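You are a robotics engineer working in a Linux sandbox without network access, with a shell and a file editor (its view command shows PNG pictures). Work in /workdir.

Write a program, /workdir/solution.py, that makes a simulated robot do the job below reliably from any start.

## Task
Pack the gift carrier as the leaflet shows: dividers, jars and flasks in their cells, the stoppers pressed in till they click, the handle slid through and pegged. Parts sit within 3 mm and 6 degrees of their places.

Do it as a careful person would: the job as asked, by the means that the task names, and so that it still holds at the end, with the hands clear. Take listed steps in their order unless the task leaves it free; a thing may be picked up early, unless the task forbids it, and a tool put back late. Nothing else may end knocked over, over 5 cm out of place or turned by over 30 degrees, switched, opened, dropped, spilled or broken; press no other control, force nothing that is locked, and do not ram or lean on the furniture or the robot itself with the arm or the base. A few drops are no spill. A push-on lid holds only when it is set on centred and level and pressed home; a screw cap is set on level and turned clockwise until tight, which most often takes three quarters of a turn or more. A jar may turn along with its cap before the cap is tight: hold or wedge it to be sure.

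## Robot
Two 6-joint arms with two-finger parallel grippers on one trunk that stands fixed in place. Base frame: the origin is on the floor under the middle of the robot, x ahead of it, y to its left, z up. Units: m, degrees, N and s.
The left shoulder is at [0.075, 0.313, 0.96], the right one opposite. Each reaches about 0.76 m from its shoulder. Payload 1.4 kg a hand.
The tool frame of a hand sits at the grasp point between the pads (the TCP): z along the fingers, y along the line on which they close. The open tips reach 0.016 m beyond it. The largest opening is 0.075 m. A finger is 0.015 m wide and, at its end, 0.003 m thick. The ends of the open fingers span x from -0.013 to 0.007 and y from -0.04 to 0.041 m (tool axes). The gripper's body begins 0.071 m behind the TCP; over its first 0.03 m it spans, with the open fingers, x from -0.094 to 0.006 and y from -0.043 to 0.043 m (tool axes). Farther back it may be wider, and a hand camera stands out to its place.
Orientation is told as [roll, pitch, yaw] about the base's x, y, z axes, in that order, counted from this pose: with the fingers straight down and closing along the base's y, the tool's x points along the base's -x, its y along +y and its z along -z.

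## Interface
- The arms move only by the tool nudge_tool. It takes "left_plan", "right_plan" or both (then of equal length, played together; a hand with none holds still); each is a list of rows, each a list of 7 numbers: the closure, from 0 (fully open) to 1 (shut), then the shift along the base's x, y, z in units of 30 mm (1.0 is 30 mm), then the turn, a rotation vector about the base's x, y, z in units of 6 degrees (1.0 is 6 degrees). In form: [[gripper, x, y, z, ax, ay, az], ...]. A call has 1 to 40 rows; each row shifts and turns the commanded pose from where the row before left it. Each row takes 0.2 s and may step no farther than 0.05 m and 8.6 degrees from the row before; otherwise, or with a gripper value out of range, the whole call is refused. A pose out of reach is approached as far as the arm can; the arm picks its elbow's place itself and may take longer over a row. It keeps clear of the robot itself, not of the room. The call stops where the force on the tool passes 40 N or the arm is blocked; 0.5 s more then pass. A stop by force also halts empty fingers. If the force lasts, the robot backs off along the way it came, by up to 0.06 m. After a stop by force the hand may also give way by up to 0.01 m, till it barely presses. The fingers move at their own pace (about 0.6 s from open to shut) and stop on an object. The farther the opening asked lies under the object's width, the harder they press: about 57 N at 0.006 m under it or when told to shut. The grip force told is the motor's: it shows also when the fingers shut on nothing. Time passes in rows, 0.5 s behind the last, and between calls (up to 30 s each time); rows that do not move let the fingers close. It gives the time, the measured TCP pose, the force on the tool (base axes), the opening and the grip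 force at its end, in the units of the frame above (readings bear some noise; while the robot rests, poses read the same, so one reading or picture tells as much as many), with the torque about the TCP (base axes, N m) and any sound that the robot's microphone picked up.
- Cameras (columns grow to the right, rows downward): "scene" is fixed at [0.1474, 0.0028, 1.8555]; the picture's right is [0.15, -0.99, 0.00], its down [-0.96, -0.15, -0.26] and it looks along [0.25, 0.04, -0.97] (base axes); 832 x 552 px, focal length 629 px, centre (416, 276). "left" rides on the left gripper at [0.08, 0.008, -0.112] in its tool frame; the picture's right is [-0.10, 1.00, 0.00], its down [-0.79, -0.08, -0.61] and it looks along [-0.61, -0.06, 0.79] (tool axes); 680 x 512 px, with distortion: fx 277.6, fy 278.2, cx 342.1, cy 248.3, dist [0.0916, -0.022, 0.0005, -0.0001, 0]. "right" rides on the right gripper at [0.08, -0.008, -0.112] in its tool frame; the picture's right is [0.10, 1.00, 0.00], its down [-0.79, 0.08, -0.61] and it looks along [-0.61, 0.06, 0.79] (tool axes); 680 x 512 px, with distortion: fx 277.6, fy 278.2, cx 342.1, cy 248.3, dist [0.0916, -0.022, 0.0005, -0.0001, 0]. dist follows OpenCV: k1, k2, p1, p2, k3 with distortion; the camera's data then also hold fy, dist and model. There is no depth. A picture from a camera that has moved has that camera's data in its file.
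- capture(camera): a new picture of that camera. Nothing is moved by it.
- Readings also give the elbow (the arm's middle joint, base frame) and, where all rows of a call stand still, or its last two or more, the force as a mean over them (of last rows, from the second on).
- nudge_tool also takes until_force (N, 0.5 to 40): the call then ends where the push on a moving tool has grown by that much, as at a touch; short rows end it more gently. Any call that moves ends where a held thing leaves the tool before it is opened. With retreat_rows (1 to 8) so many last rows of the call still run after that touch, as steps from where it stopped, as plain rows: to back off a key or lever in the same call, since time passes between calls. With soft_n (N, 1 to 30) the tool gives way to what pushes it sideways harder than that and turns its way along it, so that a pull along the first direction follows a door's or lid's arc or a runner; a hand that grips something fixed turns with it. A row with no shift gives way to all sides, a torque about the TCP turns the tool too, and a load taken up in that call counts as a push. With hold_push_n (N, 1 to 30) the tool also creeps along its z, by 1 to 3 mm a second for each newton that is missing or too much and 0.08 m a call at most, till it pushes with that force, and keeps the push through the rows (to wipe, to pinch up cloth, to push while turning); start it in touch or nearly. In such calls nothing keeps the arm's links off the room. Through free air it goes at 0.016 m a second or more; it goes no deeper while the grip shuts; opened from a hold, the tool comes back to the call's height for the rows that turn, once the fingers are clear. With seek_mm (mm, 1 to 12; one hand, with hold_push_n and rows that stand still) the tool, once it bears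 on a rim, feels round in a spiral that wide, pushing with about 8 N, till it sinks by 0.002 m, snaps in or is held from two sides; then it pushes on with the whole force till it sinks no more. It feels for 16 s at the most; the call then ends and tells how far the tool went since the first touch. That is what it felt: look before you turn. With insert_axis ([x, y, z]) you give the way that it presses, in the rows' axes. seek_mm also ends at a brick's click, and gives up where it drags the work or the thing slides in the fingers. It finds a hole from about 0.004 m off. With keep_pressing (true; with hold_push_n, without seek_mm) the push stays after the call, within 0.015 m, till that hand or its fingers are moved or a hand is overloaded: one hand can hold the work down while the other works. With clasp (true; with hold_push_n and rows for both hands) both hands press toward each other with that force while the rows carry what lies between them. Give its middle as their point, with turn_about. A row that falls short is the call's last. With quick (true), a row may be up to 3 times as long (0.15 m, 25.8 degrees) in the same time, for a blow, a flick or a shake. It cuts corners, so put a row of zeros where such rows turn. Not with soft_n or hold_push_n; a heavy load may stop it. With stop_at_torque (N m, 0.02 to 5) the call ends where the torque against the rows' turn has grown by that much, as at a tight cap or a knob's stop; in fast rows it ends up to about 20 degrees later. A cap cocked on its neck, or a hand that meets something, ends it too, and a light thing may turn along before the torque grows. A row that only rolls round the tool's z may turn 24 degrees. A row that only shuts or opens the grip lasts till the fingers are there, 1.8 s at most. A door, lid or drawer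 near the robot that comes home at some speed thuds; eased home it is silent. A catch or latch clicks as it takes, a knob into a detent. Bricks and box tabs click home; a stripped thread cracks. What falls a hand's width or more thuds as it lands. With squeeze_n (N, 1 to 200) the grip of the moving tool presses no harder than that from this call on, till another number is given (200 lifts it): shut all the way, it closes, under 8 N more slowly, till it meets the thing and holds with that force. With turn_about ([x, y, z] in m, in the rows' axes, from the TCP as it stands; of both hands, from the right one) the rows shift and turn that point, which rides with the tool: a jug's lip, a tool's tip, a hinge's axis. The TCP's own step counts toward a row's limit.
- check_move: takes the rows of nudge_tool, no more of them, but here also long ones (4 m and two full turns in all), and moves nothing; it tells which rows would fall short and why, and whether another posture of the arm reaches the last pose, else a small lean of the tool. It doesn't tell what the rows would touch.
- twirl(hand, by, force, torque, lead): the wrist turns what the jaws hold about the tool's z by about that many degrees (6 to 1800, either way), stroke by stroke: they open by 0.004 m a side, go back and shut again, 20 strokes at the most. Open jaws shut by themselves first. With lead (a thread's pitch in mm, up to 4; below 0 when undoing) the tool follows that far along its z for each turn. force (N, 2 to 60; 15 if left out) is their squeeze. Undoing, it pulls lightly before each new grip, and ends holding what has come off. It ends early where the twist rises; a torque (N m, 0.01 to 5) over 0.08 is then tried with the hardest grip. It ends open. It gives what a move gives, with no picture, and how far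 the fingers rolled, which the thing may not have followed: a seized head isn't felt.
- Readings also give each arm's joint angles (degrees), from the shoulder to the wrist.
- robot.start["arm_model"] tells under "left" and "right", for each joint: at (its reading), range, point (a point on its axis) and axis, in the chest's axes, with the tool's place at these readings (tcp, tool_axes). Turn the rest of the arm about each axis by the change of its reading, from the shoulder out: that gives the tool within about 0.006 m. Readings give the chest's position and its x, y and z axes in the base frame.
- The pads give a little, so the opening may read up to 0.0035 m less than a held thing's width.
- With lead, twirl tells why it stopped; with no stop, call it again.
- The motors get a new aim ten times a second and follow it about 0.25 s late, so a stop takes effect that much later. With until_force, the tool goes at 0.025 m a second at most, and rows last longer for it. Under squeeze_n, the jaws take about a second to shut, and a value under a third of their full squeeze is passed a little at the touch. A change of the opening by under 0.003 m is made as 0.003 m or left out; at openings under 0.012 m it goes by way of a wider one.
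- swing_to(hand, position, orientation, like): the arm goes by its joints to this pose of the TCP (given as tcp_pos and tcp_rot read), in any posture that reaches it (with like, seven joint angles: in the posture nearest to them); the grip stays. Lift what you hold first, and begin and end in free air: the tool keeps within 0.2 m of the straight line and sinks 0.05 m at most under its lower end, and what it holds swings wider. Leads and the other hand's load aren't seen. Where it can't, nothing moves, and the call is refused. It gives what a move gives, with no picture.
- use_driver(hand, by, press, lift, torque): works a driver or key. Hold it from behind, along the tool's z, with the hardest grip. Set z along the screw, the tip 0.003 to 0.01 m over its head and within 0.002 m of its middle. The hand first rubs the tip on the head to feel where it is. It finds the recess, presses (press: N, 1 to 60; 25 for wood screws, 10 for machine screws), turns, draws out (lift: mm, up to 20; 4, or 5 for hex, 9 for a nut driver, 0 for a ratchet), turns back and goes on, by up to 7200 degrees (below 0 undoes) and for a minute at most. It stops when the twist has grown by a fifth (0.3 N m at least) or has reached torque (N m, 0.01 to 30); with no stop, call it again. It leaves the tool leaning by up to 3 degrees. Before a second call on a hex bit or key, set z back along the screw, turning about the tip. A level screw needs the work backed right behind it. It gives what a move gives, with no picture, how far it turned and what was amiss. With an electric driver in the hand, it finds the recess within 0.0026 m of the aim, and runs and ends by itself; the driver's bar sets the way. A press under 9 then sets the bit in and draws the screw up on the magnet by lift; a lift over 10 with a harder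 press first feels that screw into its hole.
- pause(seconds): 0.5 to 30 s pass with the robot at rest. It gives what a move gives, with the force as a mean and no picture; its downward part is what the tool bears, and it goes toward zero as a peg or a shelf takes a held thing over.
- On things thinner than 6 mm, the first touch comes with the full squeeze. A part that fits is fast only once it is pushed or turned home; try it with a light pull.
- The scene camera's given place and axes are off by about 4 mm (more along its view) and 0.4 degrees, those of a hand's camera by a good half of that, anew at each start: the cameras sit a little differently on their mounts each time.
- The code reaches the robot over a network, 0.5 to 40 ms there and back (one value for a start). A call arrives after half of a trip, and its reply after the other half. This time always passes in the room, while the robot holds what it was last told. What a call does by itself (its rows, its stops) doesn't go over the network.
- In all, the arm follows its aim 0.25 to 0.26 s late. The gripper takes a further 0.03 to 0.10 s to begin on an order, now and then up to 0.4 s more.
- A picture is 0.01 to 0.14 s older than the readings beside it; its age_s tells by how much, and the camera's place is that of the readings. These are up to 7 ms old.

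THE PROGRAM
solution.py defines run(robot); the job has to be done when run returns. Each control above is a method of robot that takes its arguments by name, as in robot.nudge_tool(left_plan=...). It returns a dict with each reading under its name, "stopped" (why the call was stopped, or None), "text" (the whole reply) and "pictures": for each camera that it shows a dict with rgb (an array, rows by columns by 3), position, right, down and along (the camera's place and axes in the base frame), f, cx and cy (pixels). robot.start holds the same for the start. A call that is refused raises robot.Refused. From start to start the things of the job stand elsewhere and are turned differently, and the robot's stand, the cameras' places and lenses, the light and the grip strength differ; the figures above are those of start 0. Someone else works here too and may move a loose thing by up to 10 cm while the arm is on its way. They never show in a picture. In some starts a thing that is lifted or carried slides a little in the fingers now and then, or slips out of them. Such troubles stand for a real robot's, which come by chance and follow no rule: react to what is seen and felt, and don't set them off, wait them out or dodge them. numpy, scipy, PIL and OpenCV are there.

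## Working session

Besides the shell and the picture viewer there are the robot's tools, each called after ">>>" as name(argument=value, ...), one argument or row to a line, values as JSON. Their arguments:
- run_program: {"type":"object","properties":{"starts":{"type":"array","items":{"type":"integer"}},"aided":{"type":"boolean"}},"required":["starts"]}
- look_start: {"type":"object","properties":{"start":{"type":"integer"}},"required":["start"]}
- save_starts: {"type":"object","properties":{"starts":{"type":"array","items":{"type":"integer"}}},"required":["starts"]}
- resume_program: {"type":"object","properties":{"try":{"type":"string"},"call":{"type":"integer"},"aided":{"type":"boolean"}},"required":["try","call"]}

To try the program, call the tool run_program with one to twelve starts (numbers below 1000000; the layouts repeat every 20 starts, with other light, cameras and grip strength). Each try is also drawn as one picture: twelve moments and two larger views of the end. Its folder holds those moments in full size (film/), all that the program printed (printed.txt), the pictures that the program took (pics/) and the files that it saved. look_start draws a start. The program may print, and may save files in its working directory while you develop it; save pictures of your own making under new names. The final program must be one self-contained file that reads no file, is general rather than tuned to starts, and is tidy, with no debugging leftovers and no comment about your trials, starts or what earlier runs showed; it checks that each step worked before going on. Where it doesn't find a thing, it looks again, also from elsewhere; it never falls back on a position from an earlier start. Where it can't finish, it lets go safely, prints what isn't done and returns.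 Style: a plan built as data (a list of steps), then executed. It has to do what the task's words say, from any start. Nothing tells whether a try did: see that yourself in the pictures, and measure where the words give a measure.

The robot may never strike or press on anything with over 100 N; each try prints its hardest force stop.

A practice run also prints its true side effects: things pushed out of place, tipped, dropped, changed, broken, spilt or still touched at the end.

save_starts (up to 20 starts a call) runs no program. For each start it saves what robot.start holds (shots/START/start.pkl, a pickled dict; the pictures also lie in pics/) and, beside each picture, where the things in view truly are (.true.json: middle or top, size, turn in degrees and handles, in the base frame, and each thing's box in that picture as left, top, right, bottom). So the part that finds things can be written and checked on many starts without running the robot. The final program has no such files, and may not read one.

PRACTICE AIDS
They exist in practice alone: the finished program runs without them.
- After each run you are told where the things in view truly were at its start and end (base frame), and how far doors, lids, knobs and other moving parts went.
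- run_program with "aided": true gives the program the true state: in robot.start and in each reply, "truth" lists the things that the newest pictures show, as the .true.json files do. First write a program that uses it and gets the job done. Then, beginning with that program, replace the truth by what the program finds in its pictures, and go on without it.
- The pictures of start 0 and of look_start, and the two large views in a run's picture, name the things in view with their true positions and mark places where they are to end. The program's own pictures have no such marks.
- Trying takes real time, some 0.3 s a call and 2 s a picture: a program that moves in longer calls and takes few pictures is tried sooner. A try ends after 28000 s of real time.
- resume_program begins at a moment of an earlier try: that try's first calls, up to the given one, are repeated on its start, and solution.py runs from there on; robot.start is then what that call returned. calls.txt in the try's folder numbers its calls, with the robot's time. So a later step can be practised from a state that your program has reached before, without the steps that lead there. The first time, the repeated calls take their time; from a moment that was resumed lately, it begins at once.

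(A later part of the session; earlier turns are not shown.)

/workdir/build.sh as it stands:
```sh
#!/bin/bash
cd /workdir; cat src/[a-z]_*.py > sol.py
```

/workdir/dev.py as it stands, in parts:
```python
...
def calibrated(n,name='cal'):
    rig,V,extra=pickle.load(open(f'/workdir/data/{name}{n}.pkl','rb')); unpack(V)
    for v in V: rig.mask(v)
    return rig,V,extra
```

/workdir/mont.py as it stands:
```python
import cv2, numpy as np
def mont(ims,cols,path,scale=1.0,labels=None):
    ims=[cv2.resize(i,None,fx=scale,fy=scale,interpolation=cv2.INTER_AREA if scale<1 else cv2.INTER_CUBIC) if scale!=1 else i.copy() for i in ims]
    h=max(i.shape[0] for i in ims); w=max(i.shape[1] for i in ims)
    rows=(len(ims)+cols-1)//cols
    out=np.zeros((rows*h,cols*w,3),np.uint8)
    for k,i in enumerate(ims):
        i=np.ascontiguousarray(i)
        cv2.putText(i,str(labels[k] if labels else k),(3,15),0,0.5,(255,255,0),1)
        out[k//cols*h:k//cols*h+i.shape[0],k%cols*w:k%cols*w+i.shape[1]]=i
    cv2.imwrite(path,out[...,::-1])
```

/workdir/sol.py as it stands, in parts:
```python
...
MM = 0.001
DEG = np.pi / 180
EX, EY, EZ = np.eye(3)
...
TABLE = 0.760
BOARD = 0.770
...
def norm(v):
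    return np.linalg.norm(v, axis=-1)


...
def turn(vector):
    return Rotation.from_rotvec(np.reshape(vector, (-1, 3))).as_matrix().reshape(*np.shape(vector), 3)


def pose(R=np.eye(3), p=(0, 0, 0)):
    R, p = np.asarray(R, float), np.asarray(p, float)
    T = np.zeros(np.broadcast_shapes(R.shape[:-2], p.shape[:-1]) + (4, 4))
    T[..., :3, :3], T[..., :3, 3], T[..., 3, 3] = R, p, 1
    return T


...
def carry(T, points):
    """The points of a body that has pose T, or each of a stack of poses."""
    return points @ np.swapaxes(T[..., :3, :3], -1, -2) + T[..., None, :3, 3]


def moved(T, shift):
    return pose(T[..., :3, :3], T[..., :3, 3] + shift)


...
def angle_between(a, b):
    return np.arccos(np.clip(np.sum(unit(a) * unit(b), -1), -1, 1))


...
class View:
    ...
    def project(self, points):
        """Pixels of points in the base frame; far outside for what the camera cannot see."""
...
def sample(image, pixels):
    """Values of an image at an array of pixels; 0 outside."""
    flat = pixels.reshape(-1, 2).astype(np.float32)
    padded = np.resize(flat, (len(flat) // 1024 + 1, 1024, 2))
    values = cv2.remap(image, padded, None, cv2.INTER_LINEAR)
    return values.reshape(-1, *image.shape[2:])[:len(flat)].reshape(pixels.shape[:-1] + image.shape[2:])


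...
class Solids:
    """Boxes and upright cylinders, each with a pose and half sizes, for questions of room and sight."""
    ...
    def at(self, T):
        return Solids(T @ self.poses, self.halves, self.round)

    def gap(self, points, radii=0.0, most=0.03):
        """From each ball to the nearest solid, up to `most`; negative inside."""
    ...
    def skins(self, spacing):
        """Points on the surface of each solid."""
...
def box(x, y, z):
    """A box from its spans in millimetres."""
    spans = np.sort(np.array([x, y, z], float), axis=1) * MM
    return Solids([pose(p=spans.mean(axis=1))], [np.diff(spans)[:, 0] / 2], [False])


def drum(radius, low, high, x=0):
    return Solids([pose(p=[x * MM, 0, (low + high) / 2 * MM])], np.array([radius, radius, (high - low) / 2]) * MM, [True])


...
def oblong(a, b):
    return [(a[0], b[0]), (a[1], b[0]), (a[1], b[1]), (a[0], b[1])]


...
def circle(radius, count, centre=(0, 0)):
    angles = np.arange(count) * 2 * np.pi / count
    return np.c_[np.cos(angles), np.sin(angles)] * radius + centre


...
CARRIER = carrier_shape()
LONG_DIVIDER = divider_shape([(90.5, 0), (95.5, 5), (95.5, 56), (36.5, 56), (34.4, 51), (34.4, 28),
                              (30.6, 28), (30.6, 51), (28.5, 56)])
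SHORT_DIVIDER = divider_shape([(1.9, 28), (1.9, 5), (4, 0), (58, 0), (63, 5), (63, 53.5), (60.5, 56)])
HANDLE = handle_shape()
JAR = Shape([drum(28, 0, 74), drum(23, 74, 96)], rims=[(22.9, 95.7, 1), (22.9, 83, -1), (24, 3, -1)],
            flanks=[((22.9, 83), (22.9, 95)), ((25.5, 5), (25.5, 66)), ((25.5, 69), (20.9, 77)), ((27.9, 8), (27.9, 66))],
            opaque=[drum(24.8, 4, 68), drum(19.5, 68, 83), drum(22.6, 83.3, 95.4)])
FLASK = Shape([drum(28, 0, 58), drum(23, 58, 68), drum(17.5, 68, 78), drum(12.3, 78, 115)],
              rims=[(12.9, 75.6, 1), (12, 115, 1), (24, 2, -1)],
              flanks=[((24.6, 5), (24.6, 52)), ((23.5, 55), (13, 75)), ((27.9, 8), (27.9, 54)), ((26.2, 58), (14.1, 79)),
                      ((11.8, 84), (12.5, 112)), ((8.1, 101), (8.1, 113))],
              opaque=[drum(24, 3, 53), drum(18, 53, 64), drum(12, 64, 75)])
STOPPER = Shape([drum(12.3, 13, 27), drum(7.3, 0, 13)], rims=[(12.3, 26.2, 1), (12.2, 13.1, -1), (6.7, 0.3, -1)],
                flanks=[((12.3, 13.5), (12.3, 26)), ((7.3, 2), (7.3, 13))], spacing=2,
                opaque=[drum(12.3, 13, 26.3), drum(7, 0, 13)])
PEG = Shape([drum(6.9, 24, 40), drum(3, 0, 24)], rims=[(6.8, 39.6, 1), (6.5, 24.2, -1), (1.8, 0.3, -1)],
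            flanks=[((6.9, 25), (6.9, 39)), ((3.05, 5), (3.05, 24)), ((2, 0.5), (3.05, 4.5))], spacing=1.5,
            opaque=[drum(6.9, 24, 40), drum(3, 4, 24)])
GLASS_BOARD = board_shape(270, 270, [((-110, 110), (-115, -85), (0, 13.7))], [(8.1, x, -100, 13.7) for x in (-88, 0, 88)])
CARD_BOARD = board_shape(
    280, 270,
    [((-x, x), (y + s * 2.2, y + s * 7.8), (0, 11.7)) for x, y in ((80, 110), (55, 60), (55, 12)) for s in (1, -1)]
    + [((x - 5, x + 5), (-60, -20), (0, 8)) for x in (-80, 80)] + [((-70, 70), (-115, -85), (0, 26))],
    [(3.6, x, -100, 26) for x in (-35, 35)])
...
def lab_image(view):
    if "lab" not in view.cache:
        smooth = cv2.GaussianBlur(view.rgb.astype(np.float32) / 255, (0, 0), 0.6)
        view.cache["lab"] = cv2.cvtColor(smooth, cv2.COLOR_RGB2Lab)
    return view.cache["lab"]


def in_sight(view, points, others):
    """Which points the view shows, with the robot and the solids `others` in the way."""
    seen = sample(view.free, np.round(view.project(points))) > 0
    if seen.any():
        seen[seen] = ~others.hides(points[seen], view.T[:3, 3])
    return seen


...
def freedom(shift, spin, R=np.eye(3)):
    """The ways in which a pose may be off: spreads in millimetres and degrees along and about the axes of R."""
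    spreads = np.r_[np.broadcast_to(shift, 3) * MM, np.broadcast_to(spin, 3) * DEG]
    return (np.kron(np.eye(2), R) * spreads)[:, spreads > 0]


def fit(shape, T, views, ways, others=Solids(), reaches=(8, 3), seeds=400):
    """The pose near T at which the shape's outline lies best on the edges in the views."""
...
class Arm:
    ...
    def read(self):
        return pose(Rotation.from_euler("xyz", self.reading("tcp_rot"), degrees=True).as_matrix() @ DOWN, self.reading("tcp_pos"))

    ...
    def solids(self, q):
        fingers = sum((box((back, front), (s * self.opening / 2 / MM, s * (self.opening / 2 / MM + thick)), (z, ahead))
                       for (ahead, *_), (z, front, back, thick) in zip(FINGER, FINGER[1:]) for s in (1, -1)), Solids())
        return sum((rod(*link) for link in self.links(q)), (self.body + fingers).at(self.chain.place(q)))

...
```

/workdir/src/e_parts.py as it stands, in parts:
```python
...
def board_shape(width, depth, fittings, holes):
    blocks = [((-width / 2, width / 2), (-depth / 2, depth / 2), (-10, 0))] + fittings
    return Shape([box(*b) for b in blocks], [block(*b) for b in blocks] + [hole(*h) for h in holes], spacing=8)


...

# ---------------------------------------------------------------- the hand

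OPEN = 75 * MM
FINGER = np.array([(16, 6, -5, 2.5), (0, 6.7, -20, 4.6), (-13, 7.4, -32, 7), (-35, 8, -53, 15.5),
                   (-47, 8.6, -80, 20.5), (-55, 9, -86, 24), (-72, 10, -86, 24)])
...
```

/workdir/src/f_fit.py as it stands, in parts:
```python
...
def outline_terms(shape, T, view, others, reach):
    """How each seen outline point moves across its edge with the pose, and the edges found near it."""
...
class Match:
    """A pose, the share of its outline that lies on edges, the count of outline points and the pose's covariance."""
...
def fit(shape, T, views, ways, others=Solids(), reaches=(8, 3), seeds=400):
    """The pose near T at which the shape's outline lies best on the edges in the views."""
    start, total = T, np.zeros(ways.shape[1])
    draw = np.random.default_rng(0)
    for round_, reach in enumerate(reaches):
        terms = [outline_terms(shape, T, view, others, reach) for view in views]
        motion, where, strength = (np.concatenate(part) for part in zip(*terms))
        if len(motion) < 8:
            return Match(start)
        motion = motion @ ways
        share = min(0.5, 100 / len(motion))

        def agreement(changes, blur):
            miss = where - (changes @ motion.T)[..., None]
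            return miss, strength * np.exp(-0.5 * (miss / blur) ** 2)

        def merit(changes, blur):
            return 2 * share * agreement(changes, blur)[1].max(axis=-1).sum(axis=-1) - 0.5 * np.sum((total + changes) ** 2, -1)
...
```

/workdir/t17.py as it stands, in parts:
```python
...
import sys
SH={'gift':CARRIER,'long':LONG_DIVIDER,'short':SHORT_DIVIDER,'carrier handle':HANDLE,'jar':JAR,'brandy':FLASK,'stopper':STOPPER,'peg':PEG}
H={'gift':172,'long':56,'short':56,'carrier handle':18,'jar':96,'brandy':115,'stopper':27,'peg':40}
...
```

```bash
cd /workdir; cat >> dev.py <<'E'
SH={'gift':CARRIER,'long':LONG_DIVIDER,'short':SHORT_DIVIDER,'carrier handle':HANDLE,'jar':JAR,'brandy':FLASK,'stopper':STOPPER,'peg':PEG}
HT={'gift':172,'long':56,'short':56,'carrier handle':18,'jar':96,'brandy':115,'stopper':27,'peg':40}
E
cat > t18.py <<'E'
from dev import *
import matplotlib; matplotlib.use('Agg'); import matplotlib.pyplot as plt
E
python t18.py; cat > t18.py <<'E'
from dev import *
S={}
for n in range(20):
    rig,V,X=calibrated(n,'lev'); ref=X['ref']; B=X['boards']
    a=np.array([carry(T,EZ[None]*HT[k]/2*MM)[0] for k,t,T,s in ref]); b=np.array([t['centre'] for k,t,T,s in ref])
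    za=a[:,0]+1j*a[:,1]; zb=b[:,0]+1j*b[:,1]; c=np.polyfit(zb,za,1); r=(za-np.polyval(c,zb))*1000
    print(n,'scale %.4f res %.1f dz %.1f %.1f'%(abs(c[0]),np.sqrt(np.mean(abs(r)**2)),(a-b)[:,2].mean()*1000,(a-b)[:,2].std()*1000),end=' | ' if n%3<2 else '\n')
    allo=sum((SH[k].opaque.at(T) for k,t,T,s in ref),GLASS_BOARD.solids.at(B[0])+CARD_BOARD.solids.at(B[1]))
    def add(name,P):
        for v in V:
            if v.name=='scene': continue
            p=P[in_sight(v,P,allo)]
            if len(p)>2: S.setdefault(name,[]).append((n,np.median(sample(v.rgb,v.project(p)),0)))
    g=np.c_[np.random.default_rng(0).uniform(-.12,.12,(60,2)),np.zeros(60)]
    add('board',carry(B[0],g)); add('board',carry(B[1],g))
    for k,t,T,s in ref:
        if k=='jar': add(t['name'].split()[1],carry(T,np.c_[circle(12*MM,8),np.full(8,96*MM)]))
        if k=='brandy': add(k,carry(T,np.c_[circle(24.5*MM,16),np.full(16,35*MM)]))
        if k=='stopper': add(k,carry(T,np.r_[np.c_[circle(7*MM,8),np.full(8,26.5*MM)],np.c_[circle(12.4*MM,12),np.full(12,20*MM)]]))
        if k=='peg': add(k,carry(T,np.c_[circle(7*MM,16),np.full(16,32*MM)]))
        if k=='carrier handle': add('handle',carry(T,np.c_[np.linspace(-.1,.1,9),np.zeros(9),np.full(9,18*MM)]))
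        if k in('long','short'): add('card',carry(T,np.c_[np.linspace(-.05,.05,12),np.tile([1.6*MM,-1.6*MM],6),np.full(12,40*MM)]))
pickle.dump(S,open('data/col.pkl','wb'))
im=np.zeros((len(S)*60,1500,3),np.uint8)
for i,(k,l) in enumerate(S.items()):
    c=np.array([x[1] for x in l]); im[i*60:i*60+58]=cv2.resize(c[None].astype(np.uint8),(1500,58),interpolation=cv2.INTER_NEAREST); cv2.putText(im,k,(3,i*60+15),0,.5,(255,255,255),1)
    lab=cv2.cvtColor(np.float32(c[None]/255),cv2.COLOR_RGB2Lab)[0]; print('\n',k,len(c),'L',np.percentile(lab[:,0],[5,50,95]),'hue',np.percentile(np.arctan2(lab[:,2],lab[:,1])/DEG,[1,5,50,95,99]),'C',np.percentile(norm(lab[:,1:]),[5,50,95]),end='')
cv2.imwrite('v/a.png',im[...,::-1])
E
python t18.py
```

```text
0 scale 1.0014 res 0.5 dz 0.5 0.4 | 1 scale 1.0005 res 0.4 dz 0.5 0.6 | 2 scale 1.0015 res 0.5 dz 0.4 0.3
3 scale 1.0010 res 0.5 dz 0.3 0.6 | 4 scale 1.0026 res 0.5 dz 0.5 0.6 | 5 scale 1.0010 res 0.4 dz 0.7 0.7
6 scale 0.9994 res 0.7 dz 0.3 0.9 | 7 scale 1.0010 res 0.9 dz 0.5 0.7 | 8 scale 0.9984 res 0.5 dz 0.9 0.7
9 scale 1.0025 res 0.6 dz 0.6 0.6 | 10 scale 1.0038 res 0.5 dz 0.6 0.4 | 11 scale 1.0028 res 0.4 dz 0.4 0.6
12 scale 1.0028 res 0.5 dz 0.6 0.5 | 13 scale 1.0014 res 0.5 dz 0.6 0.5 | 14 scale 1.0008 res 0.5 dz 0.4 0.4
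15 scale 0.9991 res 0.6 dz 0.4 0.5 | 16 scale 1.0011 res 0.3 dz 0.7 0.6 | 17 scale 1.0001 res 1.0 dz 0.1 1.1
18 scale 1.0009 res 0.4 dz 0.5 0.9 | 19 scale 1.0000 res 0.6 dz 0.3 0.4 | 
 board 630 L [44.42 59.28 70.22] hue [63.44 65.05 69.7  73.88 75.59] C [28.79 36.64 45.07]
 card 579 L [26.45 44.29 59.45] hue [60.5  62.14 65.56 68.96 70.59] C [32.46 40.3  46.61]
 handle 259 L [32.18 43.84 61.76] hue [52.11 54.76 58.29 61.52 63.06] C [22.3  43.46 53.13]
 ajvar 182 L [42.33 52.09 66.7 ] hue [32.43 34.6  40.41 44.22 44.62] C [31.68 67.73 81.82]
 brandy 566 L [31.58 45.55 61.75] hue [49.34 57.97 69.78 80.4  87.86] C [19.01 37.23 50.51]
 plum 137 L [30.83 44.95 69.56] hue [-35.04 -32.95 -26.24  -6.85  14.88] C [11.08 30.02 39.49]
 apricot 176 L [60.03 71.76 83.89] hue [51.81 53.78 59.69 63.79 65.28] C [16.74 39.48 58.37]
 peg 412 L [24.24 41.2  52.87] hue [39.26 40.55 44.99 51.21 61.43] C [39.04 56.85 68.49]
 stopper 619 L [11.62 34.98 58.42] hue [49.96 53.57 59.5  71.79 90.22] C [11.29 25.   36.46]Traceback (most recent call last):
  File "/workdir/t18.py", line 2, in <module>
    import matplotlib; matplotlib.use('Agg'); import matplotlib.pyplot as plt
    ^^^^^^^^^^^^^^^^^
ModuleNotFoundError: No module named 'matplotlib'
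```

View /workdir/v/a.png

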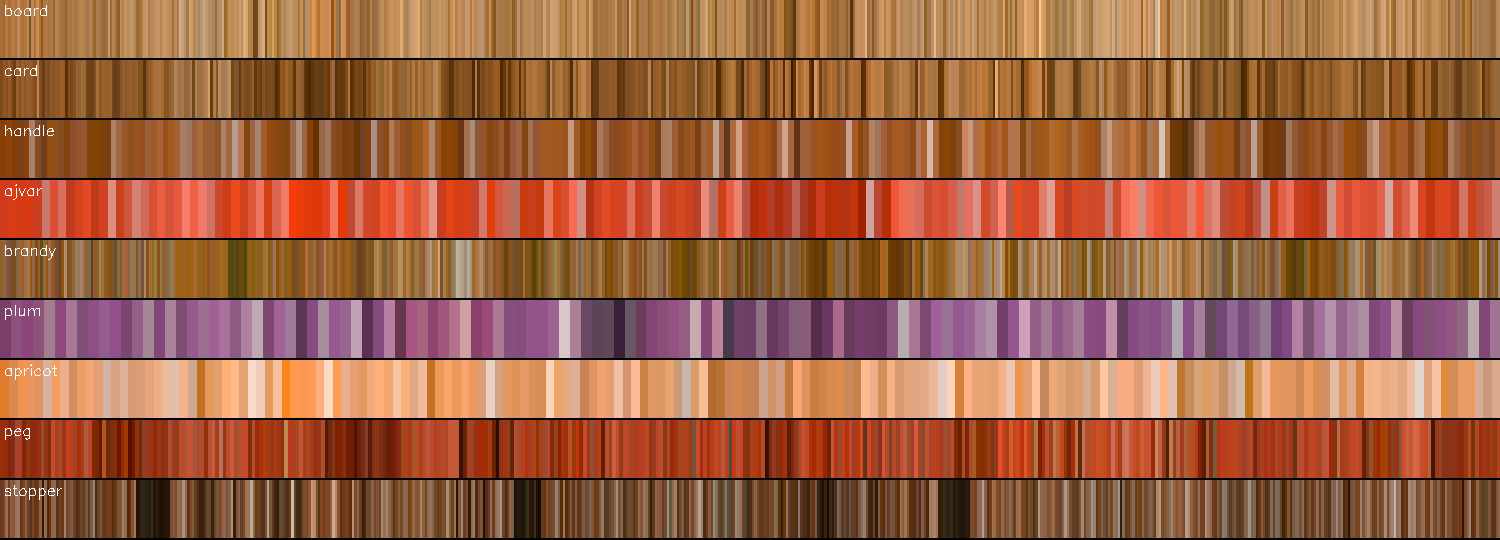

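```bash
cd /workdir; cat > t19.py <<'E'
from dev import *
def tint_image(view):
    if "tint" not in view.cache:
        L,a,b=np.moveaxis(lab_image(view),-1,0); hue=np.arctan2(b,a)/DEG
        wood=(abs(hue-70)<8)&(np.hypot(a,b)>25)&(view.free>0)
        ref=np.percentile(L[wood],80) if wood.sum()>500 else 62
        view.cache['tint']=np.dstack([hue,(L+16)/(ref+16),np.hypot(a,b)/(L+16)])
    return view.cache['tint']
S={}
for n in range(0,20):
    rig,V,X=calibrated(n,'lev'); ref=X['ref']; B=X['boards']
    allo=sum((SH[k].opaque.at(T) for k,t,T,s in ref),GLASS_BOARD.solids.at(B[0])+CARD_BOARD.solids.at(B[1]))
    def add(name,P):
        for v in V:
            p=P[in_sight(v,P,allo)]
            if len(p): S.setdefault(name,[]).append(sample(tint_image(v),np.round(v.project(p))))
    g=np.c_[np.random.default_rng(0).uniform(-.12,.12,(60,2)),np.zeros(60)]
    add('board',carry(B[0],g)); add('board',carry(B[1],g))
    g=np.random.default_rng(0).uniform([.35,-.7,.76],[.7,.5,.76],(100,3)); g=g[allo.gap(g)>.01]; add('table',g)
    for k,t,T,s in ref:
        if k=='gift': add(k,carry(T,np.c_[np.random.default_rng(0).uniform(-.06,.06,(30,2)),np.full(30,.0055)]))
        if k=='jar': add(t['name'].split()[1],carry(T,np.r_[np.c_[circle(12*MM,8),np.full(8,96*MM)],np.c_[circle(23*MM,12),np.full(12,90*MM)]]))
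        if k=='brandy': add(k,carry(T,np.r_[np.c_[circle(24.5*MM,16),np.full(16,45*MM)],np.c_[circle(18.5*MM,16),np.full(16,62*MM)]]))
        if k=='stopper': add(k,carry(T,np.r_[np.c_[circle(7*MM,8),np.full(8,26.5*MM)],np.c_[circle(12.4*MM,12),np.full(12,20*MM)]]))
        if k=='peg': add(k,carry(T,np.c_[circle(7*MM,16),np.full(16,32*MM)]))
        if k=='carrier handle': add('handle',carry(T,np.c_[np.linspace(-.1,.1,9),np.zeros(9),np.full(9,18*MM)]))
        if k in('long','short'): add('card',carry(T,np.c_[np.linspace(-.05,.05,12),np.tile([1.6*MM,-1.6*MM],6),np.full(12,40*MM)]))
for k,l in S.items():
    l=np.concatenate(l); print('%8s'%k,*[np.percentile(l[:,i]%360 if k=='table' and i==0 else l[:,i],[10,25,50,75,90]) for i in range(3)])
E
python t19.py
```

```text
   board [65.64 67.57 69.48 71.24 72.9 ] [0.7  0.83 0.96 1.04 1.1 ] [0.33 0.39 0.49 0.63 0.73]
   table [ 72.98  84.94 134.37 142.15 146.83] [0.61 0.69 0.78 0.89 1.11] [0.13 0.22 0.27 0.31 0.49]
    gift [66.31 68.03 69.62 71.17 72.98] [0.85 0.94 1.01 1.07 1.12] [0.3  0.36 0.44 0.54 0.64]
    card [63.37 64.48 65.72 67.1  68.65] [0.57 0.67 0.77 0.84 0.91] [0.5  0.61 0.69 0.75 0.82]
  handle [55.67 56.81 58.18 59.7  60.89] [0.64 0.69 0.74 0.83 0.95] [0.41 0.6  0.74 0.86 0.94]
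   ajvar [36.44 39.78 43.07 45.14 49.59] [0.59 0.67 0.81 0.89 0.98] [0.57 0.77 1.06 1.26 1.34]
  brandy [67.07 69.34 72.34 76.33 81.56] [0.64 0.69 0.74 0.79 0.86] [0.42 0.55 0.71 0.86 0.92]
    plum [-30.65 -27.36 -19.92  -0.26  28.15] [0.45 0.56 0.72 0.83 0.97] [0.12 0.27 0.49 0.62 0.69]
 apricot [56.63 58.8  60.99 63.22 65.18] [0.8  0.89 1.05 1.11 1.19] [0.27 0.4  0.58 0.91 1.  ]
     peg [40.42 42.87 45.85 50.65 55.77] [0.52 0.62 0.73 0.82 0.91] [0.65 0.81 0.98 1.15 1.26]
 stopper [51.48 55.5  58.58 62.92 70.45] [0.33 0.45 0.62 0.76 0.9 ] [0.25 0.36 0.55 0.72 0.82]
```

```bash
cd /workdir; python - <<'E'
p='src/e_parts.py'; s=open(p).read()
s=s.replace('''    blocks = [((-width / 2, width / 2), (-depth / 2, depth / 2), (-10, 0))] + fittings
''','''    blocks = [((-width / 2, width / 2), (-depth / 2, depth / 2), (-10, -0.5))] + fittings
''')
s=s.replace('''

# ---------------------------------------------------------------- the hand
''','''

def resting(height=0.0, tilt=0.0, roll=0.0):
    """The pose of a thing at rest, seen from the ground under it; in millimetres and degrees."""
    return pose(turn(EY * tilt * DEG) @ turn(EX * roll * DEG), EZ * height * MM)


class Kind:
    """A sort of thing. `mark` is the part of it that has the colour `tint`, and `rests` are its poses at rest.

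    A tint is a hue in degrees and a lightness in relation to the boards, each followed by its spread.
    """

    def __init__(self, name, shape, tint, rests, mark=None, filled=False):
        self.name, self.shape, self.tint, self.rests, self.filled = name, shape, tint, rests, filled
        self.mark = mark or shape.solids
        self.round = bool(shape.solids.round.all())
        self.skin = np.concatenate(shape.solids.skins(9 * MM))
        self.middle = (self.skin.min(axis=0) + self.skin.max(axis=0)) / 2
        self.radius = norm(self.skin - self.middle).max()


def jar_kind(name, tint):
    return Kind(name, JAR, tint, [resting(), resting(28, 90)], drum(23, 83, 96), filled=True)


GREEN, WOOD, CARD = (140, 25, 0.75, 0.6), (70, 9, 0.9, 0.5), (65.5, 3.5, 0.75, 0.15)
KINDS = {kind.name: kind for kind in [
    Kind("carrier", CARRIER, WOOD, [resting()], box((-104, 104), (-71.5, 71.5), (0, 20))),
    jar_kind("ajvar jar", (42, 6, 0.8, 0.3)),
    jar_kind("plum butter jar", (-22, 20, 0.7, 0.4)),
    jar_kind("apricot jar", (60.5, 4, 1.05, 0.15)),
    Kind("flask", FLASK, (73, 7, 0.74, 0.09), [resting(), resting(28, 91)], drum(25, 10, 60), filled=True),
    Kind("long divider", LONG_DIVIDER, CARD, [resting(), resting(1.5, roll=90)]),
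    Kind("short divider", SHORT_DIVIDER, CARD, [resting(), resting(1.5, roll=90)]),
    Kind("handle", HANDLE, (58, 3.5, 0.75, 0.2), [resting(8), resting(), resting(7, roll=90), resting(15, roll=90)]),
    Kind("stopper", STOPPER, (57, 6, 0.58, 0.22), [resting(), resting(27, 180), resting(6.5, 67), resting(12.3, 90)],
         drum(12.3, 13, 27)),
    Kind("peg", PEG, (45, 6, 0.73, 0.25), [resting(6.9, 90), resting(2)])]}


# ---------------------------------------------------------------- the hand
''')
open(p,'w').write(s)
E
cat > src/j_find.py <<'E'
# ---------------------------------------------------------------- finding things

CELL = 3 * MM
AREA = np.stack(np.meshgrid(np.arange(0.15, 0.78, CELL), np.arange(-0.72, 0.78, CELL), 0.0, indexing="ij"), -1)[:, :, 0]


def likeness(view, pixels, tint):
    """How well the colour at the pixels suits a tint, from 0 to 1."""
    if "tones" not in view.cache:
        lightness, a, b = np.moveaxis(lab_image(view), -1, 0)
        hue = np.arctan2(b, a) / np.float32(DEG)
        wood = (np.abs(hue - WOOD[0]) < WOOD[1]) & (np.hypot(a, b) > 25) & (view.free > 0)
        view.cache["tones"] = np.dstack([hue, (lightness + 16) / (np.percentile(lightness[wood], 80) + 16 if wood.sum() > 500 else 78)])
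    tones = sample(view.cache["tones"], np.round(pixels))
    return np.exp(-0.5 * (((tones[..., 0] - tint[0]) / tint[1]) ** 2 + ((tones[..., 1] - tint[2]) / tint[3]) ** 2))


def tint_map(views, tint, points):
    """How well the views agree that a tint is at each of the points; the nearer a view, the more it counts."""
    total, count = 0.0, 0.3
    for view in views:
        pixels = view.project(points)
        sight = view.T[:3, 3] - points
        weight = sample(view.free, np.round(pixels)) * np.maximum(sight[..., 2], 0) * view.focal[0] / 1000 / np.sum(sight ** 2, -1)
        total, count = total + weight * likeness(view, pixels, tint), count + weight
    return np.float32(total / count)


def placements(mark, rest, votes, yaws, rim):
    """Poses in which the mark covers votes and has none on a rim round it, with how well each does."""
    middle = carry(rest, np.concatenate(mark.skins(1)).mean(axis=0)[None])[0]
    reach = int((norm(mark.halves).max() + norm(mark.poses[:, :3, 3] - mark.poses[0, :3, 3]).max() + rim) / CELL) + 1
    span = np.stack(np.meshgrid(*[np.arange(-reach, reach + 1) * CELL] * 2, 0.0, indexing="ij"), -1)[:, :, 0]
    found = []
    for yaw in yaws:
        gap = mark.at(rest).gap(span @ turn(yaw * EZ) + middle)
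        inside, around = gap < CELL / 2, (gap > CELL) & (gap < rim)
        response = cv2.filter2D(votes, -1, np.float32(inside / inside.sum() - around / around.sum()))
        peaks = np.argwhere((response == cv2.dilate(response, np.ones((9, 9)))) & (response > 0.05))
        found += [(response[i, j], (i, j), pose(turn(yaw * EZ), AREA[i, j]) @ moved(rest, -middle * [1, 1, 0])) for i, j in peaks]
    return sorted(found, key=lambda each: -each[0])


def find_board(shape, side, views, green):
    """A board is an oblong with the table's green all round it, on its own side of the robot."""
    slab = Solids(shape.solids.poses[0], shape.solids.halves[0], [False])
    found = placements(slab, resting(), 1 - green, np.arange(-114, -65, 2) * DEG, 15 * MM)
    T = moved(next(T for _, _, T in found if T[1, 3] * side > 0), BOARD * EZ)
    return fit(shape, T, views, freedom((4, 4, 8), (0.7, 0.7, 1.2)), reaches=(16, 10, 6, 3, 2), seeds=1200)


def levelling(boards):
    """The small motion that lays the boards level at their height."""
    corners = np.concatenate([carry(T, np.c_[oblong((-0.1, 0.1), (-0.1, 0.1)), np.zeros(4)]) for T in boards])
    middle = corners.mean(axis=0)
    normal = np.linalg.svd(corners - middle)[2][2]
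    R = turn(np.cross(normal * np.sign(normal[2]), EZ))
    return pose(R, np.r_[middle[:2], BOARD] - R @ middle)


E
./build.sh; cat >> dev.py <<'E'
def kname(t):
    n=t['name']
    return {'gift carrier':'carrier','long card divider':'long divider','short card divider':'short divider','carrier handle':'handle','brandy flask':'flask','flask stopper':'stopper','handle peg':'peg'}.get(n,n.replace('small ',''))
E
cat > t20.py <<'E'
from dev import *
import sys
for n in map(int,sys.argv[1:]):
    rig,V,X=calibrated(n,'lev'); ref=X['ref']; B=X['boards']; t0=time.time()
    bs=GLASS_BOARD.solids.at(B[0])+CARD_BOARD.solids.at(B[1]); ground=np.where(bs.gap(AREA+(BOARD-5*MM)*EZ)<0,BOARD,TABLE)
    out=[];ims=[]
    for name,kind in KINDS.items():
        mine=[T for k,t,T,s in ref if kname(t)==name]
        for ri,rest in enumerate(kind.rests):
            if ri and not kind.round: continue
            T=[T for T in mine if angle_between(T[:3,2],EZ)-angle_between(rest[:3,2],EZ)<.3 and angle_between(T[:3,2],EZ)-angle_between(rest[:3,2],EZ)>-.3]
            if not T: continue
            mid=np.concatenate(kind.mark.skins(1)).mean(0); h=carry(rest,mid[None])[0,2]
            votes=tint_map(V,kind.tint,AREA+(ground+h)[...,None]*EZ)
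            yaws=[0] if kind.round and abs(rest[2,2])>.99 else np.arange(0,360,30)*DEG if kind.round else np.arange(-180,0,4)*DEG
            P=placements(kind.mark,rest,votes,yaws,12*MM)
            C=np.array([carry(p[2],mid[None])[0,:2] for p in P]); r=[]
            for t in T:
                ok=np.flatnonzero((norm(C-carry(t,mid[None])[0,:2])<10*MM)&np.array([angle_between(p[2][:3,2 if kind.round else 0],t[:3,2 if kind.round else 0])%(np.pi if kind.round else np.pi-.1)<(.4 if kind.round else .08) for p in P]))
                r.append('%d(%.2f)'%(ok[0],P[ok[0]][0]) if len(ok) else 'X')
            out.append(name[:4]+str(ri)+':'+','.join(r)); ims.append(cv2.cvtColor((255*votes).astype(np.uint8)[::-1,::-1],cv2.COLOR_GRAY2RGB))
    print(n,'%.0fs'%(time.time()-t0),*out,flush=True)
    if n==2: mont(ims,3,'v/a.png')
E
export OMP_NUM_THREADS=1 OPENBLAS_NUM_THREADS=1; time (python t20.py 0 1 2 3 4 5 6 7 8 9 > a.txt &  python t20.py 10 11 12 13 14 15 16 17 18 19 > b.txt; wait); cat a.txt b.txt | sed 's/0\././g'
```

```text
0 4s carr0:0(.42) ajva0:0(.57) plum0:0(.67) apri0:0(.35) flas0:3(.19),X,0(.26) long0:11(.17) shor0:19(.19),170(.12) hand0:0(.43) stop0:2(.37),3(.35),0(.40) peg0:3(.34),1(.36)
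1 4s carr0:0(.46) ajva0:0(.60) plum0:0(.52) apri0:0(.46) flas0:0(.35),2(.32),1(.32) long0:2(.21) shor0:5(.24),10(.22) hand0:0(.49) stop0:1(.39),0(.47) stop1:5(.28) peg0:1(.33) peg1:2(.43)
2 4s carr0:0(.45) ajva0:0(.55) plum0:0(.68) apri0:0(.53) flas0:0(.36),1(.34) flas1:25(.23) long0:37(.13) shor0:43(.15),17(.18) hand0:0(.48) stop0:0(.45),2(.35) stop2:5(.51) peg0:5(.34),1(.35)
3 3s carr0:0(.44) ajva0:0(.64) plum0:0(.70) apri0:0(.51) flas0:X,0(.37) long0:2(.18) shor0:21(.16),10(.18) hand0:1(.35) stop0:1(.40),2(.36),0(.43) peg0:1(.38),12(.33)
4 3s carr0:X ajva0:0(.59) plum0:0(.51) apri0:0(.28) flas0:8(.14),X,X long0:11(.14) shor0:189(.10),X hand0:0(.47) stop0:2(.29),7(.27),4(.29) peg0:12(.28),0(.35)
5 3s carr0:0(.44) ajva0:0(.57) plum0:0(.62) apri0:0(.56) flas0:2(.31),0(.37),1(.33) long0:2(.18) shor0:2(.20),10(.19) hand0:0(.45) stop0:1(.43),0(.45),2(.43) peg0:3(.34),5(.34)
6 4s carr0:0(.43) ajva0:0(.58) plum1:0(.34) apri0:0(.46) flas0:X,1(.25) flas1:X long0:4(.20) shor0:36(.16),43(.15) hand0:0(.49) stop0:0(.41),2(.33) stop1:6(.24) peg0:6(.31),2(.33)
7 3s carr0:0(.44) ajva0:0(.55) plum1:0(.36) apri0:0(.51) flas0:2(.30),0(.33),1(.33) long0:3(.21) shor0:8(.23),2(.27) hand0:0(.47) stop0:2(.41),0(.48),1(.44) peg0:6(.30),5(.31)
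8 4s carr0:0(.43) ajva0:0(.60) plum0:0(.62) apri0:0(.44) flas0:X,0(.28),X long0:12(.19) shor0:44(.18),166(.12) hand0:0(.53) stop0:1(.41),2(.41),3(.37) peg0:4(.37),0(.37)
9 4s carr0:3(.41) ajva0:0(.59) plum1:10(.24) apri0:0(.47) flas0:X,1(.30),X long0:3(.18) shor0:21(.16),13(.17) hand0:0(.46) stop0:1(.41),2(.35),0(.46) peg0:2(.37),12(.34)
10 4s carr0:0(.45) ajva0:0(.60) plum0:0(.68) apri0:0(.43) flas0:1(.34),0(.36),2(.30) long0:X shor0:X,321(.10) hand0:0(.42) stop0:1(.40),0(.51) stop2:49(.28) peg0:12(.22),2(.34)
11 3s carr0:0(.46) ajva0:0(.55) plum0:0(.54) apri0:0(.52) flas0:0(.31),X,1(.26) long0:7(.19) shor0:69(.15),57(.16) hand0:0(.51) stop0:4(.33),3(.35),0(.40) peg0:2(.34),14(.28)
12 4s carr0:0(.46) ajva0:0(.54) plum0:0(.64) apri0:0(.48) flas0:0(.36),2(.33),1(.35) long0:1(.20) shor0:15(.18),13(.20) hand0:0(.50) stop0:0(.45),1(.44) stop1:6(.28) peg0:6(.28),12(.26)
13 4s carr0:0(.45) ajva0:0(.52) plum0:0(.70) apri0:0(.56) flas0:2(.31),0(.35),1(.35) long0:0(.20) shor0:50(.15),32(.17) hand0:0(.50) stop0:3(.36),1(.42) stop2:2(.48) peg0:1(.38) peg1:2(.37)
14 3s carr0:0(.42) ajva0:0(.56) plum0:0(.61) apri0:0(.52) flas0:2(.32),X,0(.36) long0:1(.17) shor0:2(.20),6(.18) hand0:X stop0:1(.40),2(.40),0(.44) peg0:12(.21),2(.35)
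15 4s carr0:0(.44) ajva0:0(.59) plum1:0(.31) apri0:0(.21) flas0:0(.30),1(.28) flas1:X long0:9(.18) shor0:11(.20),93(.13) hand0:0(.47) stop0:2(.44),1(.45),0(.46) peg0:1(.33),13(.24)
16 3s carr0:0(.41) ajva0:0(.58) plum0:0(.53) apri0:0(.36) flas0:0(.42),2(.38),1(.40) long0:4(.16) shor0:4(.17),7(.17) hand0:0(.44) stop0:2(.35),1(.39),0(.40) peg0:3(.33),5(.32)
17 4s carr0:0(.45) ajva0:0(.54) plum1:0(.38) apri0:0(.53) flas0:1(.27),X,X long0:3(.18) shor0:9(.23),22(.19) hand0:0(.48) stop0:1(.42),4(.32),0(.45) peg0:13(.31),4(.33)
18 4s carr0:0(.44) ajva0:0(.52) plum0:0(.61) apri0:0(.49) flas0:2(.29),1(.29),0(.32) long0:15(.16) shor0:123(.12),96(.12) hand0:0(.50) stop0:0(.44),1(.39),3(.34) peg0:4(.36) peg1:0(.58)
19 3s carr0:0(.45) ajva0:0(.55) plum0:0(.59) apri0:0(.48) flas0:0(.32),1(.28),2(.27) long0:1(.21) shor0:15(.18),50(.14) hand0:0(.53) stop0:1(.44),0(.47),2(.38) peg0:3(.35),1(.36)
real	0m39.040s
user	1m16.396s
sys	0m0.504s
```

View /workdir/v/a.png

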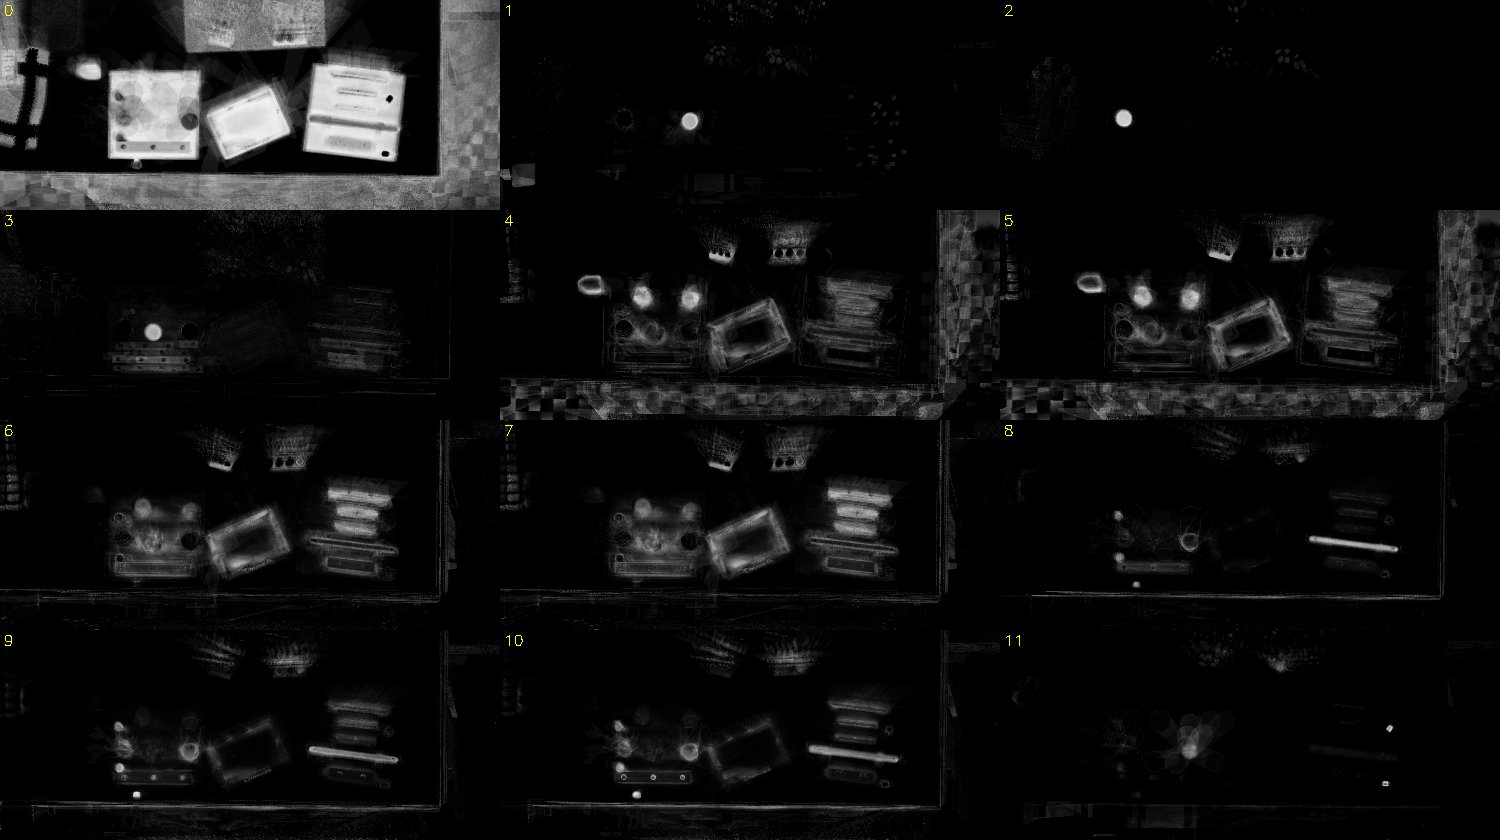

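```bash
cd /workdir; python - <<'E'
p='src/j_find.py'; s=open(p).read()
a=s.index('def placements'); b=s.index('def find_board')
s=s[:a]+'''def placements(mark, rest, votes, ground, yaws):
    """Poses in which the mark covers votes and has none round it, with how well each does, the best first."""
    corners = carry(rest, np.concatenate(mark.skins(1)))
    middle = (corners.min(axis=0) + corners.max(axis=0)) / 2
    reach = int(norm(corners - middle).max() / CELL) + 6
    span = np.stack(np.meshgrid(*[np.arange(-reach, reach + 1) * CELL] * 2, 0.0, indexing="ij"), -1)[:, :, 0]
    spots = AREA + (ground + middle[2])[..., None] * EZ
    votes, found = votes(spots), []
    for yaw in yaws * DEG:
        gap = mark.at(rest).gap(span @ turn(yaw * EZ) + middle)
        inside, around = gap < CELL / 2, (gap > CELL) & (gap < 5 * CELL)
        response = cv2.filter2D(votes, -1, np.float32(inside / inside.sum() - around / around.sum()))
        peaks = (response == cv2.dilate(response, np.ones((7, 7)))) & (response > max(0.08, 0.35 * response.max()))
        found += zip(response[peaks], pose(turn(yaw * EZ), spots[peaks]) @ moved(rest, -middle))
    return sorted(found, key=lambda each: -each[0])


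'''+s[b:]
s=s.replace('''def find_board(shape, side, views, green):''','''def find_board(shape, side, views):''').replace('''    found = placements(slab, resting(), 1 - green, np.arange(-114, -65, 2) * DEG, 15 * MM)
    T = moved(next(T for _, _, T in found if T[1, 3] * side > 0), BOARD * EZ)
''','''    found = placements(slab, resting(), lambda spots: 1 - tint_map(views, GREEN, spots), BOARD + AREA[..., 2], np.arange(-114, -65, 2))
    T = next(T for _, T in found if T[1, 3] * side > 0)
''')
s+='''def best_views(kind, T, views, others, most):
    """The views that show most of a thing, and largest."""
    points = carry(T, kind.skin[::len(kind.skin) // 14])
    worth = np.array([in_sight(view, points, others).mean() * view.focal[0] / norm(view.T[:3, 3] - points.mean(axis=0))
                      for view in views])
    return [views[k] for k in np.argsort(-worth)[:most] if worth[k] > 0.2 * worth.max()]


def leeway(kind, T, shift, lift, tilt, yaw):
    """How a thing at rest may differ from pose T: in place, height, tilt and yaw, in millimetres and degrees."""
    ways = freedom((shift, shift, lift), (tilt, tilt, yaw))
    if kind.round:
        ways[3:] -= np.outer(T[:3, 2], T[:3, 2] @ ways[3:])
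    ways[:3] += np.cross(T[:3, :3] @ kind.middle, ways[3:].T).T
    return ways


def search(kind, views, ground, others, allowed, hints=()):
    """Where the views show things of a kind, as matches that do not overlap, the best first.

    `ground` is the height under each cell of the area, `allowed` tells of points whether a thing may be there,
    and `hints` are poses to try besides those that the colours suggest.
    """
    guesses = []
    for rest in kind.rests:
        yaws = np.arange(-180, 0, 4) if not kind.round else np.arange(0, 360, 30 if abs(rest[2, 2]) < 0.9 else 360)
        found = placements(kind.mark, rest, lambda spots: tint_map(views, kind.tint, spots) * allowed(spots), ground, yaws)
        guesses += [T for _, T in found if np.percentile(others.gap(carry(T, kind.skin)), 10) > -2 * MM][:kind.guesses]
    rough = []
    for T in [*hints, *guesses]:
        size = kind.radius / MM
        ways = leeway(kind, T, min(2 + size / 8, 7), 1.5, 150 / size, 12 if kind.round else 3)
        rough.append(fit(kind.shape, T, best_views(kind, T, views, others, 5), ways, others, reaches=(14, 6) if size > 30 else (8,)))
    matches = []
    for match in sorted(rough, key=lambda match: -match.score)[:14]:
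        ways = leeway(kind, match.T, 2, 2, 200 / size, 200 / size)
        matches.append(fit(kind.shape, match.T, best_views(kind, match.T, views, others, 10), ways, others, reaches=(5, 3, 2)))
    apart = []
    for match in sorted(matches, key=lambda match: -match.score):
        if all(kind.shape.solids.at(each.T).gap(carry(match.T, kind.core)).min() > 1 * MM for each in apart):
            apart.append(match)
    return apart


'''
open(p,'w').write(s)
p='src/e_parts.py'; s=open(p).read()
s=s.replace('''        self.radius = norm(self.skin - self.middle).max()
''','''        self.radius = norm(self.skin - self.middle).max()
        self.core = self.middle + 0.7 * (self.skin - self.middle)
        self.guesses = 25
''')
open(p,'w').write(s)
p='src/f_fit.py'; s=open(p).read()
s=s.replace('''        terms = [outline_terms(shape, T, view, others, reach) for view in views]
        motion, where, strength = (np.concatenate(part) for part in zip(*terms))
        if len(motion) < 8:
            return Match(start)
''','''        terms = [outline_terms(shape, T, view, others, reach) for view in views]
        if sum(len(motion) for motion, _, _ in terms) < 8:
            return Match(start)
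        motion, where, strength = (np.concatenate(part) for part in zip(*terms))
''')
open(p,'w').write(s)
E
./build.sh; cat > t21.py <<'E'
from dev import *
import sys
CNT={'flask':3,'stopper':3,'peg':2,'short divider':2}
for n in map(int,sys.argv[1:]):
    rig,V,X=calibrated(n,'lev'); ref=X['ref']; B=X['boards']; t0=time.time()
    oth=GLASS_BOARD.solids.at(B[0])+CARD_BOARD.solids.at(B[1]); ground=np.where(oth.gap(AREA+(BOARD-5*MM)*EZ)<0,BOARD,TABLE)
    out=[]; x0=min(B[0][0,3],B[1][0,3])-.17; x1=max(B[0][0,3],B[1][0,3])+.2
    allowed=lambda p:(p[...,0]>x0)&(p[...,0]<x1)
    for name,kind in KINDS.items():
        t1=time.time(); mine=[T for k,t,T,s in ref if kname(t)==name]
        hints=[B[1]@pose(p=[0,y*MM,0]) for y in {'long divider':[110],'short divider':[60,12]}.get(name,[])]
        M=search(kind,V,ground,oth,allowed,hints); r=[]
        for i,m in enumerate(M[:len(mine)+1]):
            e=min(np.median(kind.shape.solids.at(T).gap(carry(m.T,kind.skin)).clip(0).max(keepdims=True)) for T in mine)*1000
            r.append('%.2f'%m.score+('' if (e<2.5)==(i<len(mine)) else '!%.0f'%e) if i<len(mine) else '(%.2f%s)'%(m.score,'!' if e<2.5 else ''))
        for m in M[:len(mine)]: oth=oth+kind.shape.opaque.at(m.T)
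        out.append(name[:4]+':'+','.join(r))
    print(n,'%.0fs'%(time.time()-t0),*out,flush=True)
E
export OMP_NUM_THREADS=1 OPENBLAS_NUM_THREADS=1; time (python t21.py 0 1 2 3 4 5 6 7 8 9 > a.txt &  python t21.py 10 11 12 13 14 15 16 17 18 19 > b.txt; wait); cat a.txt b.txt | sed 's/0\././g'
```

```text
0 41s carr:.73,(.73!) ajva:.63,(.25) plum:.65,(.49) apri:.60,(.23) flas:.51,.50,.49 long:.70,(.60) shor:.83!30,.67,(.66) hand:.65 stop:.72,.70,.67,(.44) peg:.73,.70
1 39s carr:.76,(.76!) ajva:.65,(.46) plum:.66,(.46) apri:.60,(.25) flas:.56,.55,.54,(.30) long:.80,(.51) shor:.78,.76,(.73) hand:.77 stop:.78,.67,.65,(.52) peg:.71
2 39s carr:.76,(.76!) ajva:.69,(.30) plum:.70,(.50) apri:.65,(.26) flas:.61,.61,.37!30,(.27) long:.79,(.63) shor:.74,.73,(.72) hand:.78 stop:.77,.76,.73 peg:.75,.71
3 39s carr:.72,(.72!) ajva:.67,(.39) plum:.60,(.36) apri:.58,(.27) flas:.54,.52,.50!6,(.36) long:.74,(.48) shor:.69!30,.69,(.67!) hand:.64 stop:.69,.66,.63,(.44) peg:.69,.66,(.50)
4 39s carr:.75,(.75!) ajva:.69,(.26) plum:.67,(.48) apri:.65,(.54) flas:.63,.62,.62,(.38) long:.75,(.62) shor:.74,.72!30,(.71!) hand:.67 stop:.69,.67,.66,(.57) peg:.80,.66
5 38s carr:.74,(.74!) ajva:.68,(.31) plum:.67,(.52) apri:.67,(.25) flas:.57,.57,.56,(.40) long:.76,(.48) shor:.70!30,.70,(.69!) hand:.73 stop:.82,.78,.77 peg:.71,.67
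6 39s carr:.76,(.76!) ajva:.65,(.41) plum:.56,(.43) apri:.59,(.27) flas:.58,.56,.36!30,(.36) long:.77,(.54) shor:.75,.73,(.71) hand:.76 stop:.71,.63,.59!30,(.47) peg:.70,.70,(.50)
7 39s carr:.74,(.74!) ajva:.70,(.52) plum:.62,(.48) apri:.67,(.37) flas:.60,.59,.58,(.37) long:.68!3,(.47) shor:.72!30,.70!4,(.65) hand:.67 stop:.77,.76,.46!30,(.46) peg:.63,.62,(.49)
8 40s carr:.66,(.66!) ajva:.61,(.22) plum:.62,(.43) apri:.58,(.24) flas:.50,.47,.47,(.33) long:.67,(.48) shor:.63,.62,(.61) hand:.70 stop:.70,.66,.65,(.40) peg:.72,.69
9 38s carr:.74,(.74!) ajva:.69,(.26) plum:.58,(.24) apri:.59,(.29) flas:.60,.59,.58,(.30) long:.78,(.50) shor:.77,.76,(.73) hand:.74 stop:.71,.67,.65,(.49) peg:.72,.70
10 38s carr:.75,(.75!) ajva:.58,(.24) plum:.60,(.44) apri:.53,(.49) flas:.52,.52,.51 long:.79,(.47) shor:.76,.73!30,(.72!) hand:.74 stop:.64,.56,.56!30,(.45) peg:.75,.70,(.41)
11 41s carr:.71,(.71!) ajva:.58,(.42) plum:.62,(.44) apri:.60,(.23) flas:.52,.51,.51,(.36) long:.71,(.51) shor:.75!30,.72,(.69!) hand:.72 stop:.63,.48!30,.44!30,(.43) peg:.75,.69,(.46)
12 38s carr:.74,(.74!) ajva:.65,(.19) plum:.68,(.25) apri:.60,(.21) flas:.55,.55,.53 long:.74,(.43) shor:.71,.70!30,(.67!) hand:.69 stop:.75,.48!30,.44!30,(.39) peg:.66,.63,(.53)
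13 40s carr:.74,(.74!) ajva:.65,(.43) plum:.64,(.41) apri:.65,(.25) flas:.57,.56,.54,(.36) long:.67,(.33) shor:.67,.67,(.62) hand:.70 stop:.74,.74,.65,(.56) peg:.68,.52!30
14 38s carr:.75,(.74!) ajva:.72,(.47) plum:.73,(.47) apri:.70,(.50) flas:.61,.61,.60,(.40) long:.77,(.49) shor:.72,.70!30,(.70!) hand:.74 stop:.79,.77,.76,(.46) peg:.71,.69,(.49)
15 39s carr:.78,(.78!) ajva:.65,(.25) plum:.59,(.44) apri:.62,(.36) flas:.57,.56,.56 long:.76,(.63) shor:.74!30,.73,(.71!) hand:.77 stop:.80,.76,.72,(.44) peg:.69,.68
16 39s carr:.77,(.77!) ajva:.67,(.45) plum:.69,(.45) apri:.67,(.27) flas:.62,.61,.59,(.39) long:.79,(.49) shor:.78,.73,(.73) hand:.73 stop:.74,.48!30,.43!30,(.42) peg:.68,.63,(.49)
17 41s carr:.66,(.66!) ajva:.62,(.45) plum:.50,(.44) apri:.59,(.44) flas:.52,.51,.49,(.38) long:.70,(.45) shor:.73!30,.69,(.68!) hand:.67 stop:.65,.65,.64,(.49) peg:.69,.69,(.50)
18 40s carr:.76,(.76!) ajva:.68,(.25) plum:.70,(.24) apri:.63,(.23) flas:.59,.59,.58,(.36) long:.74,(.51) shor:.71,.71,(.51) hand:.74 stop:.74,.71,.45!30,(.44) peg:.70,.66,(.54)
19 39s carr:.71,(.71!) ajva:.67,(.27) plum:.68,(.52) apri:.67,(.24) flas:.60,.59,.58 long:.75,(.54) shor:.74,.70!3,(.70) hand:.74 stop:.78,.77,.74,(.49) peg:.73,.72
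real	6m36.620s
user	13m4.745s
sys	0m1.119s
```

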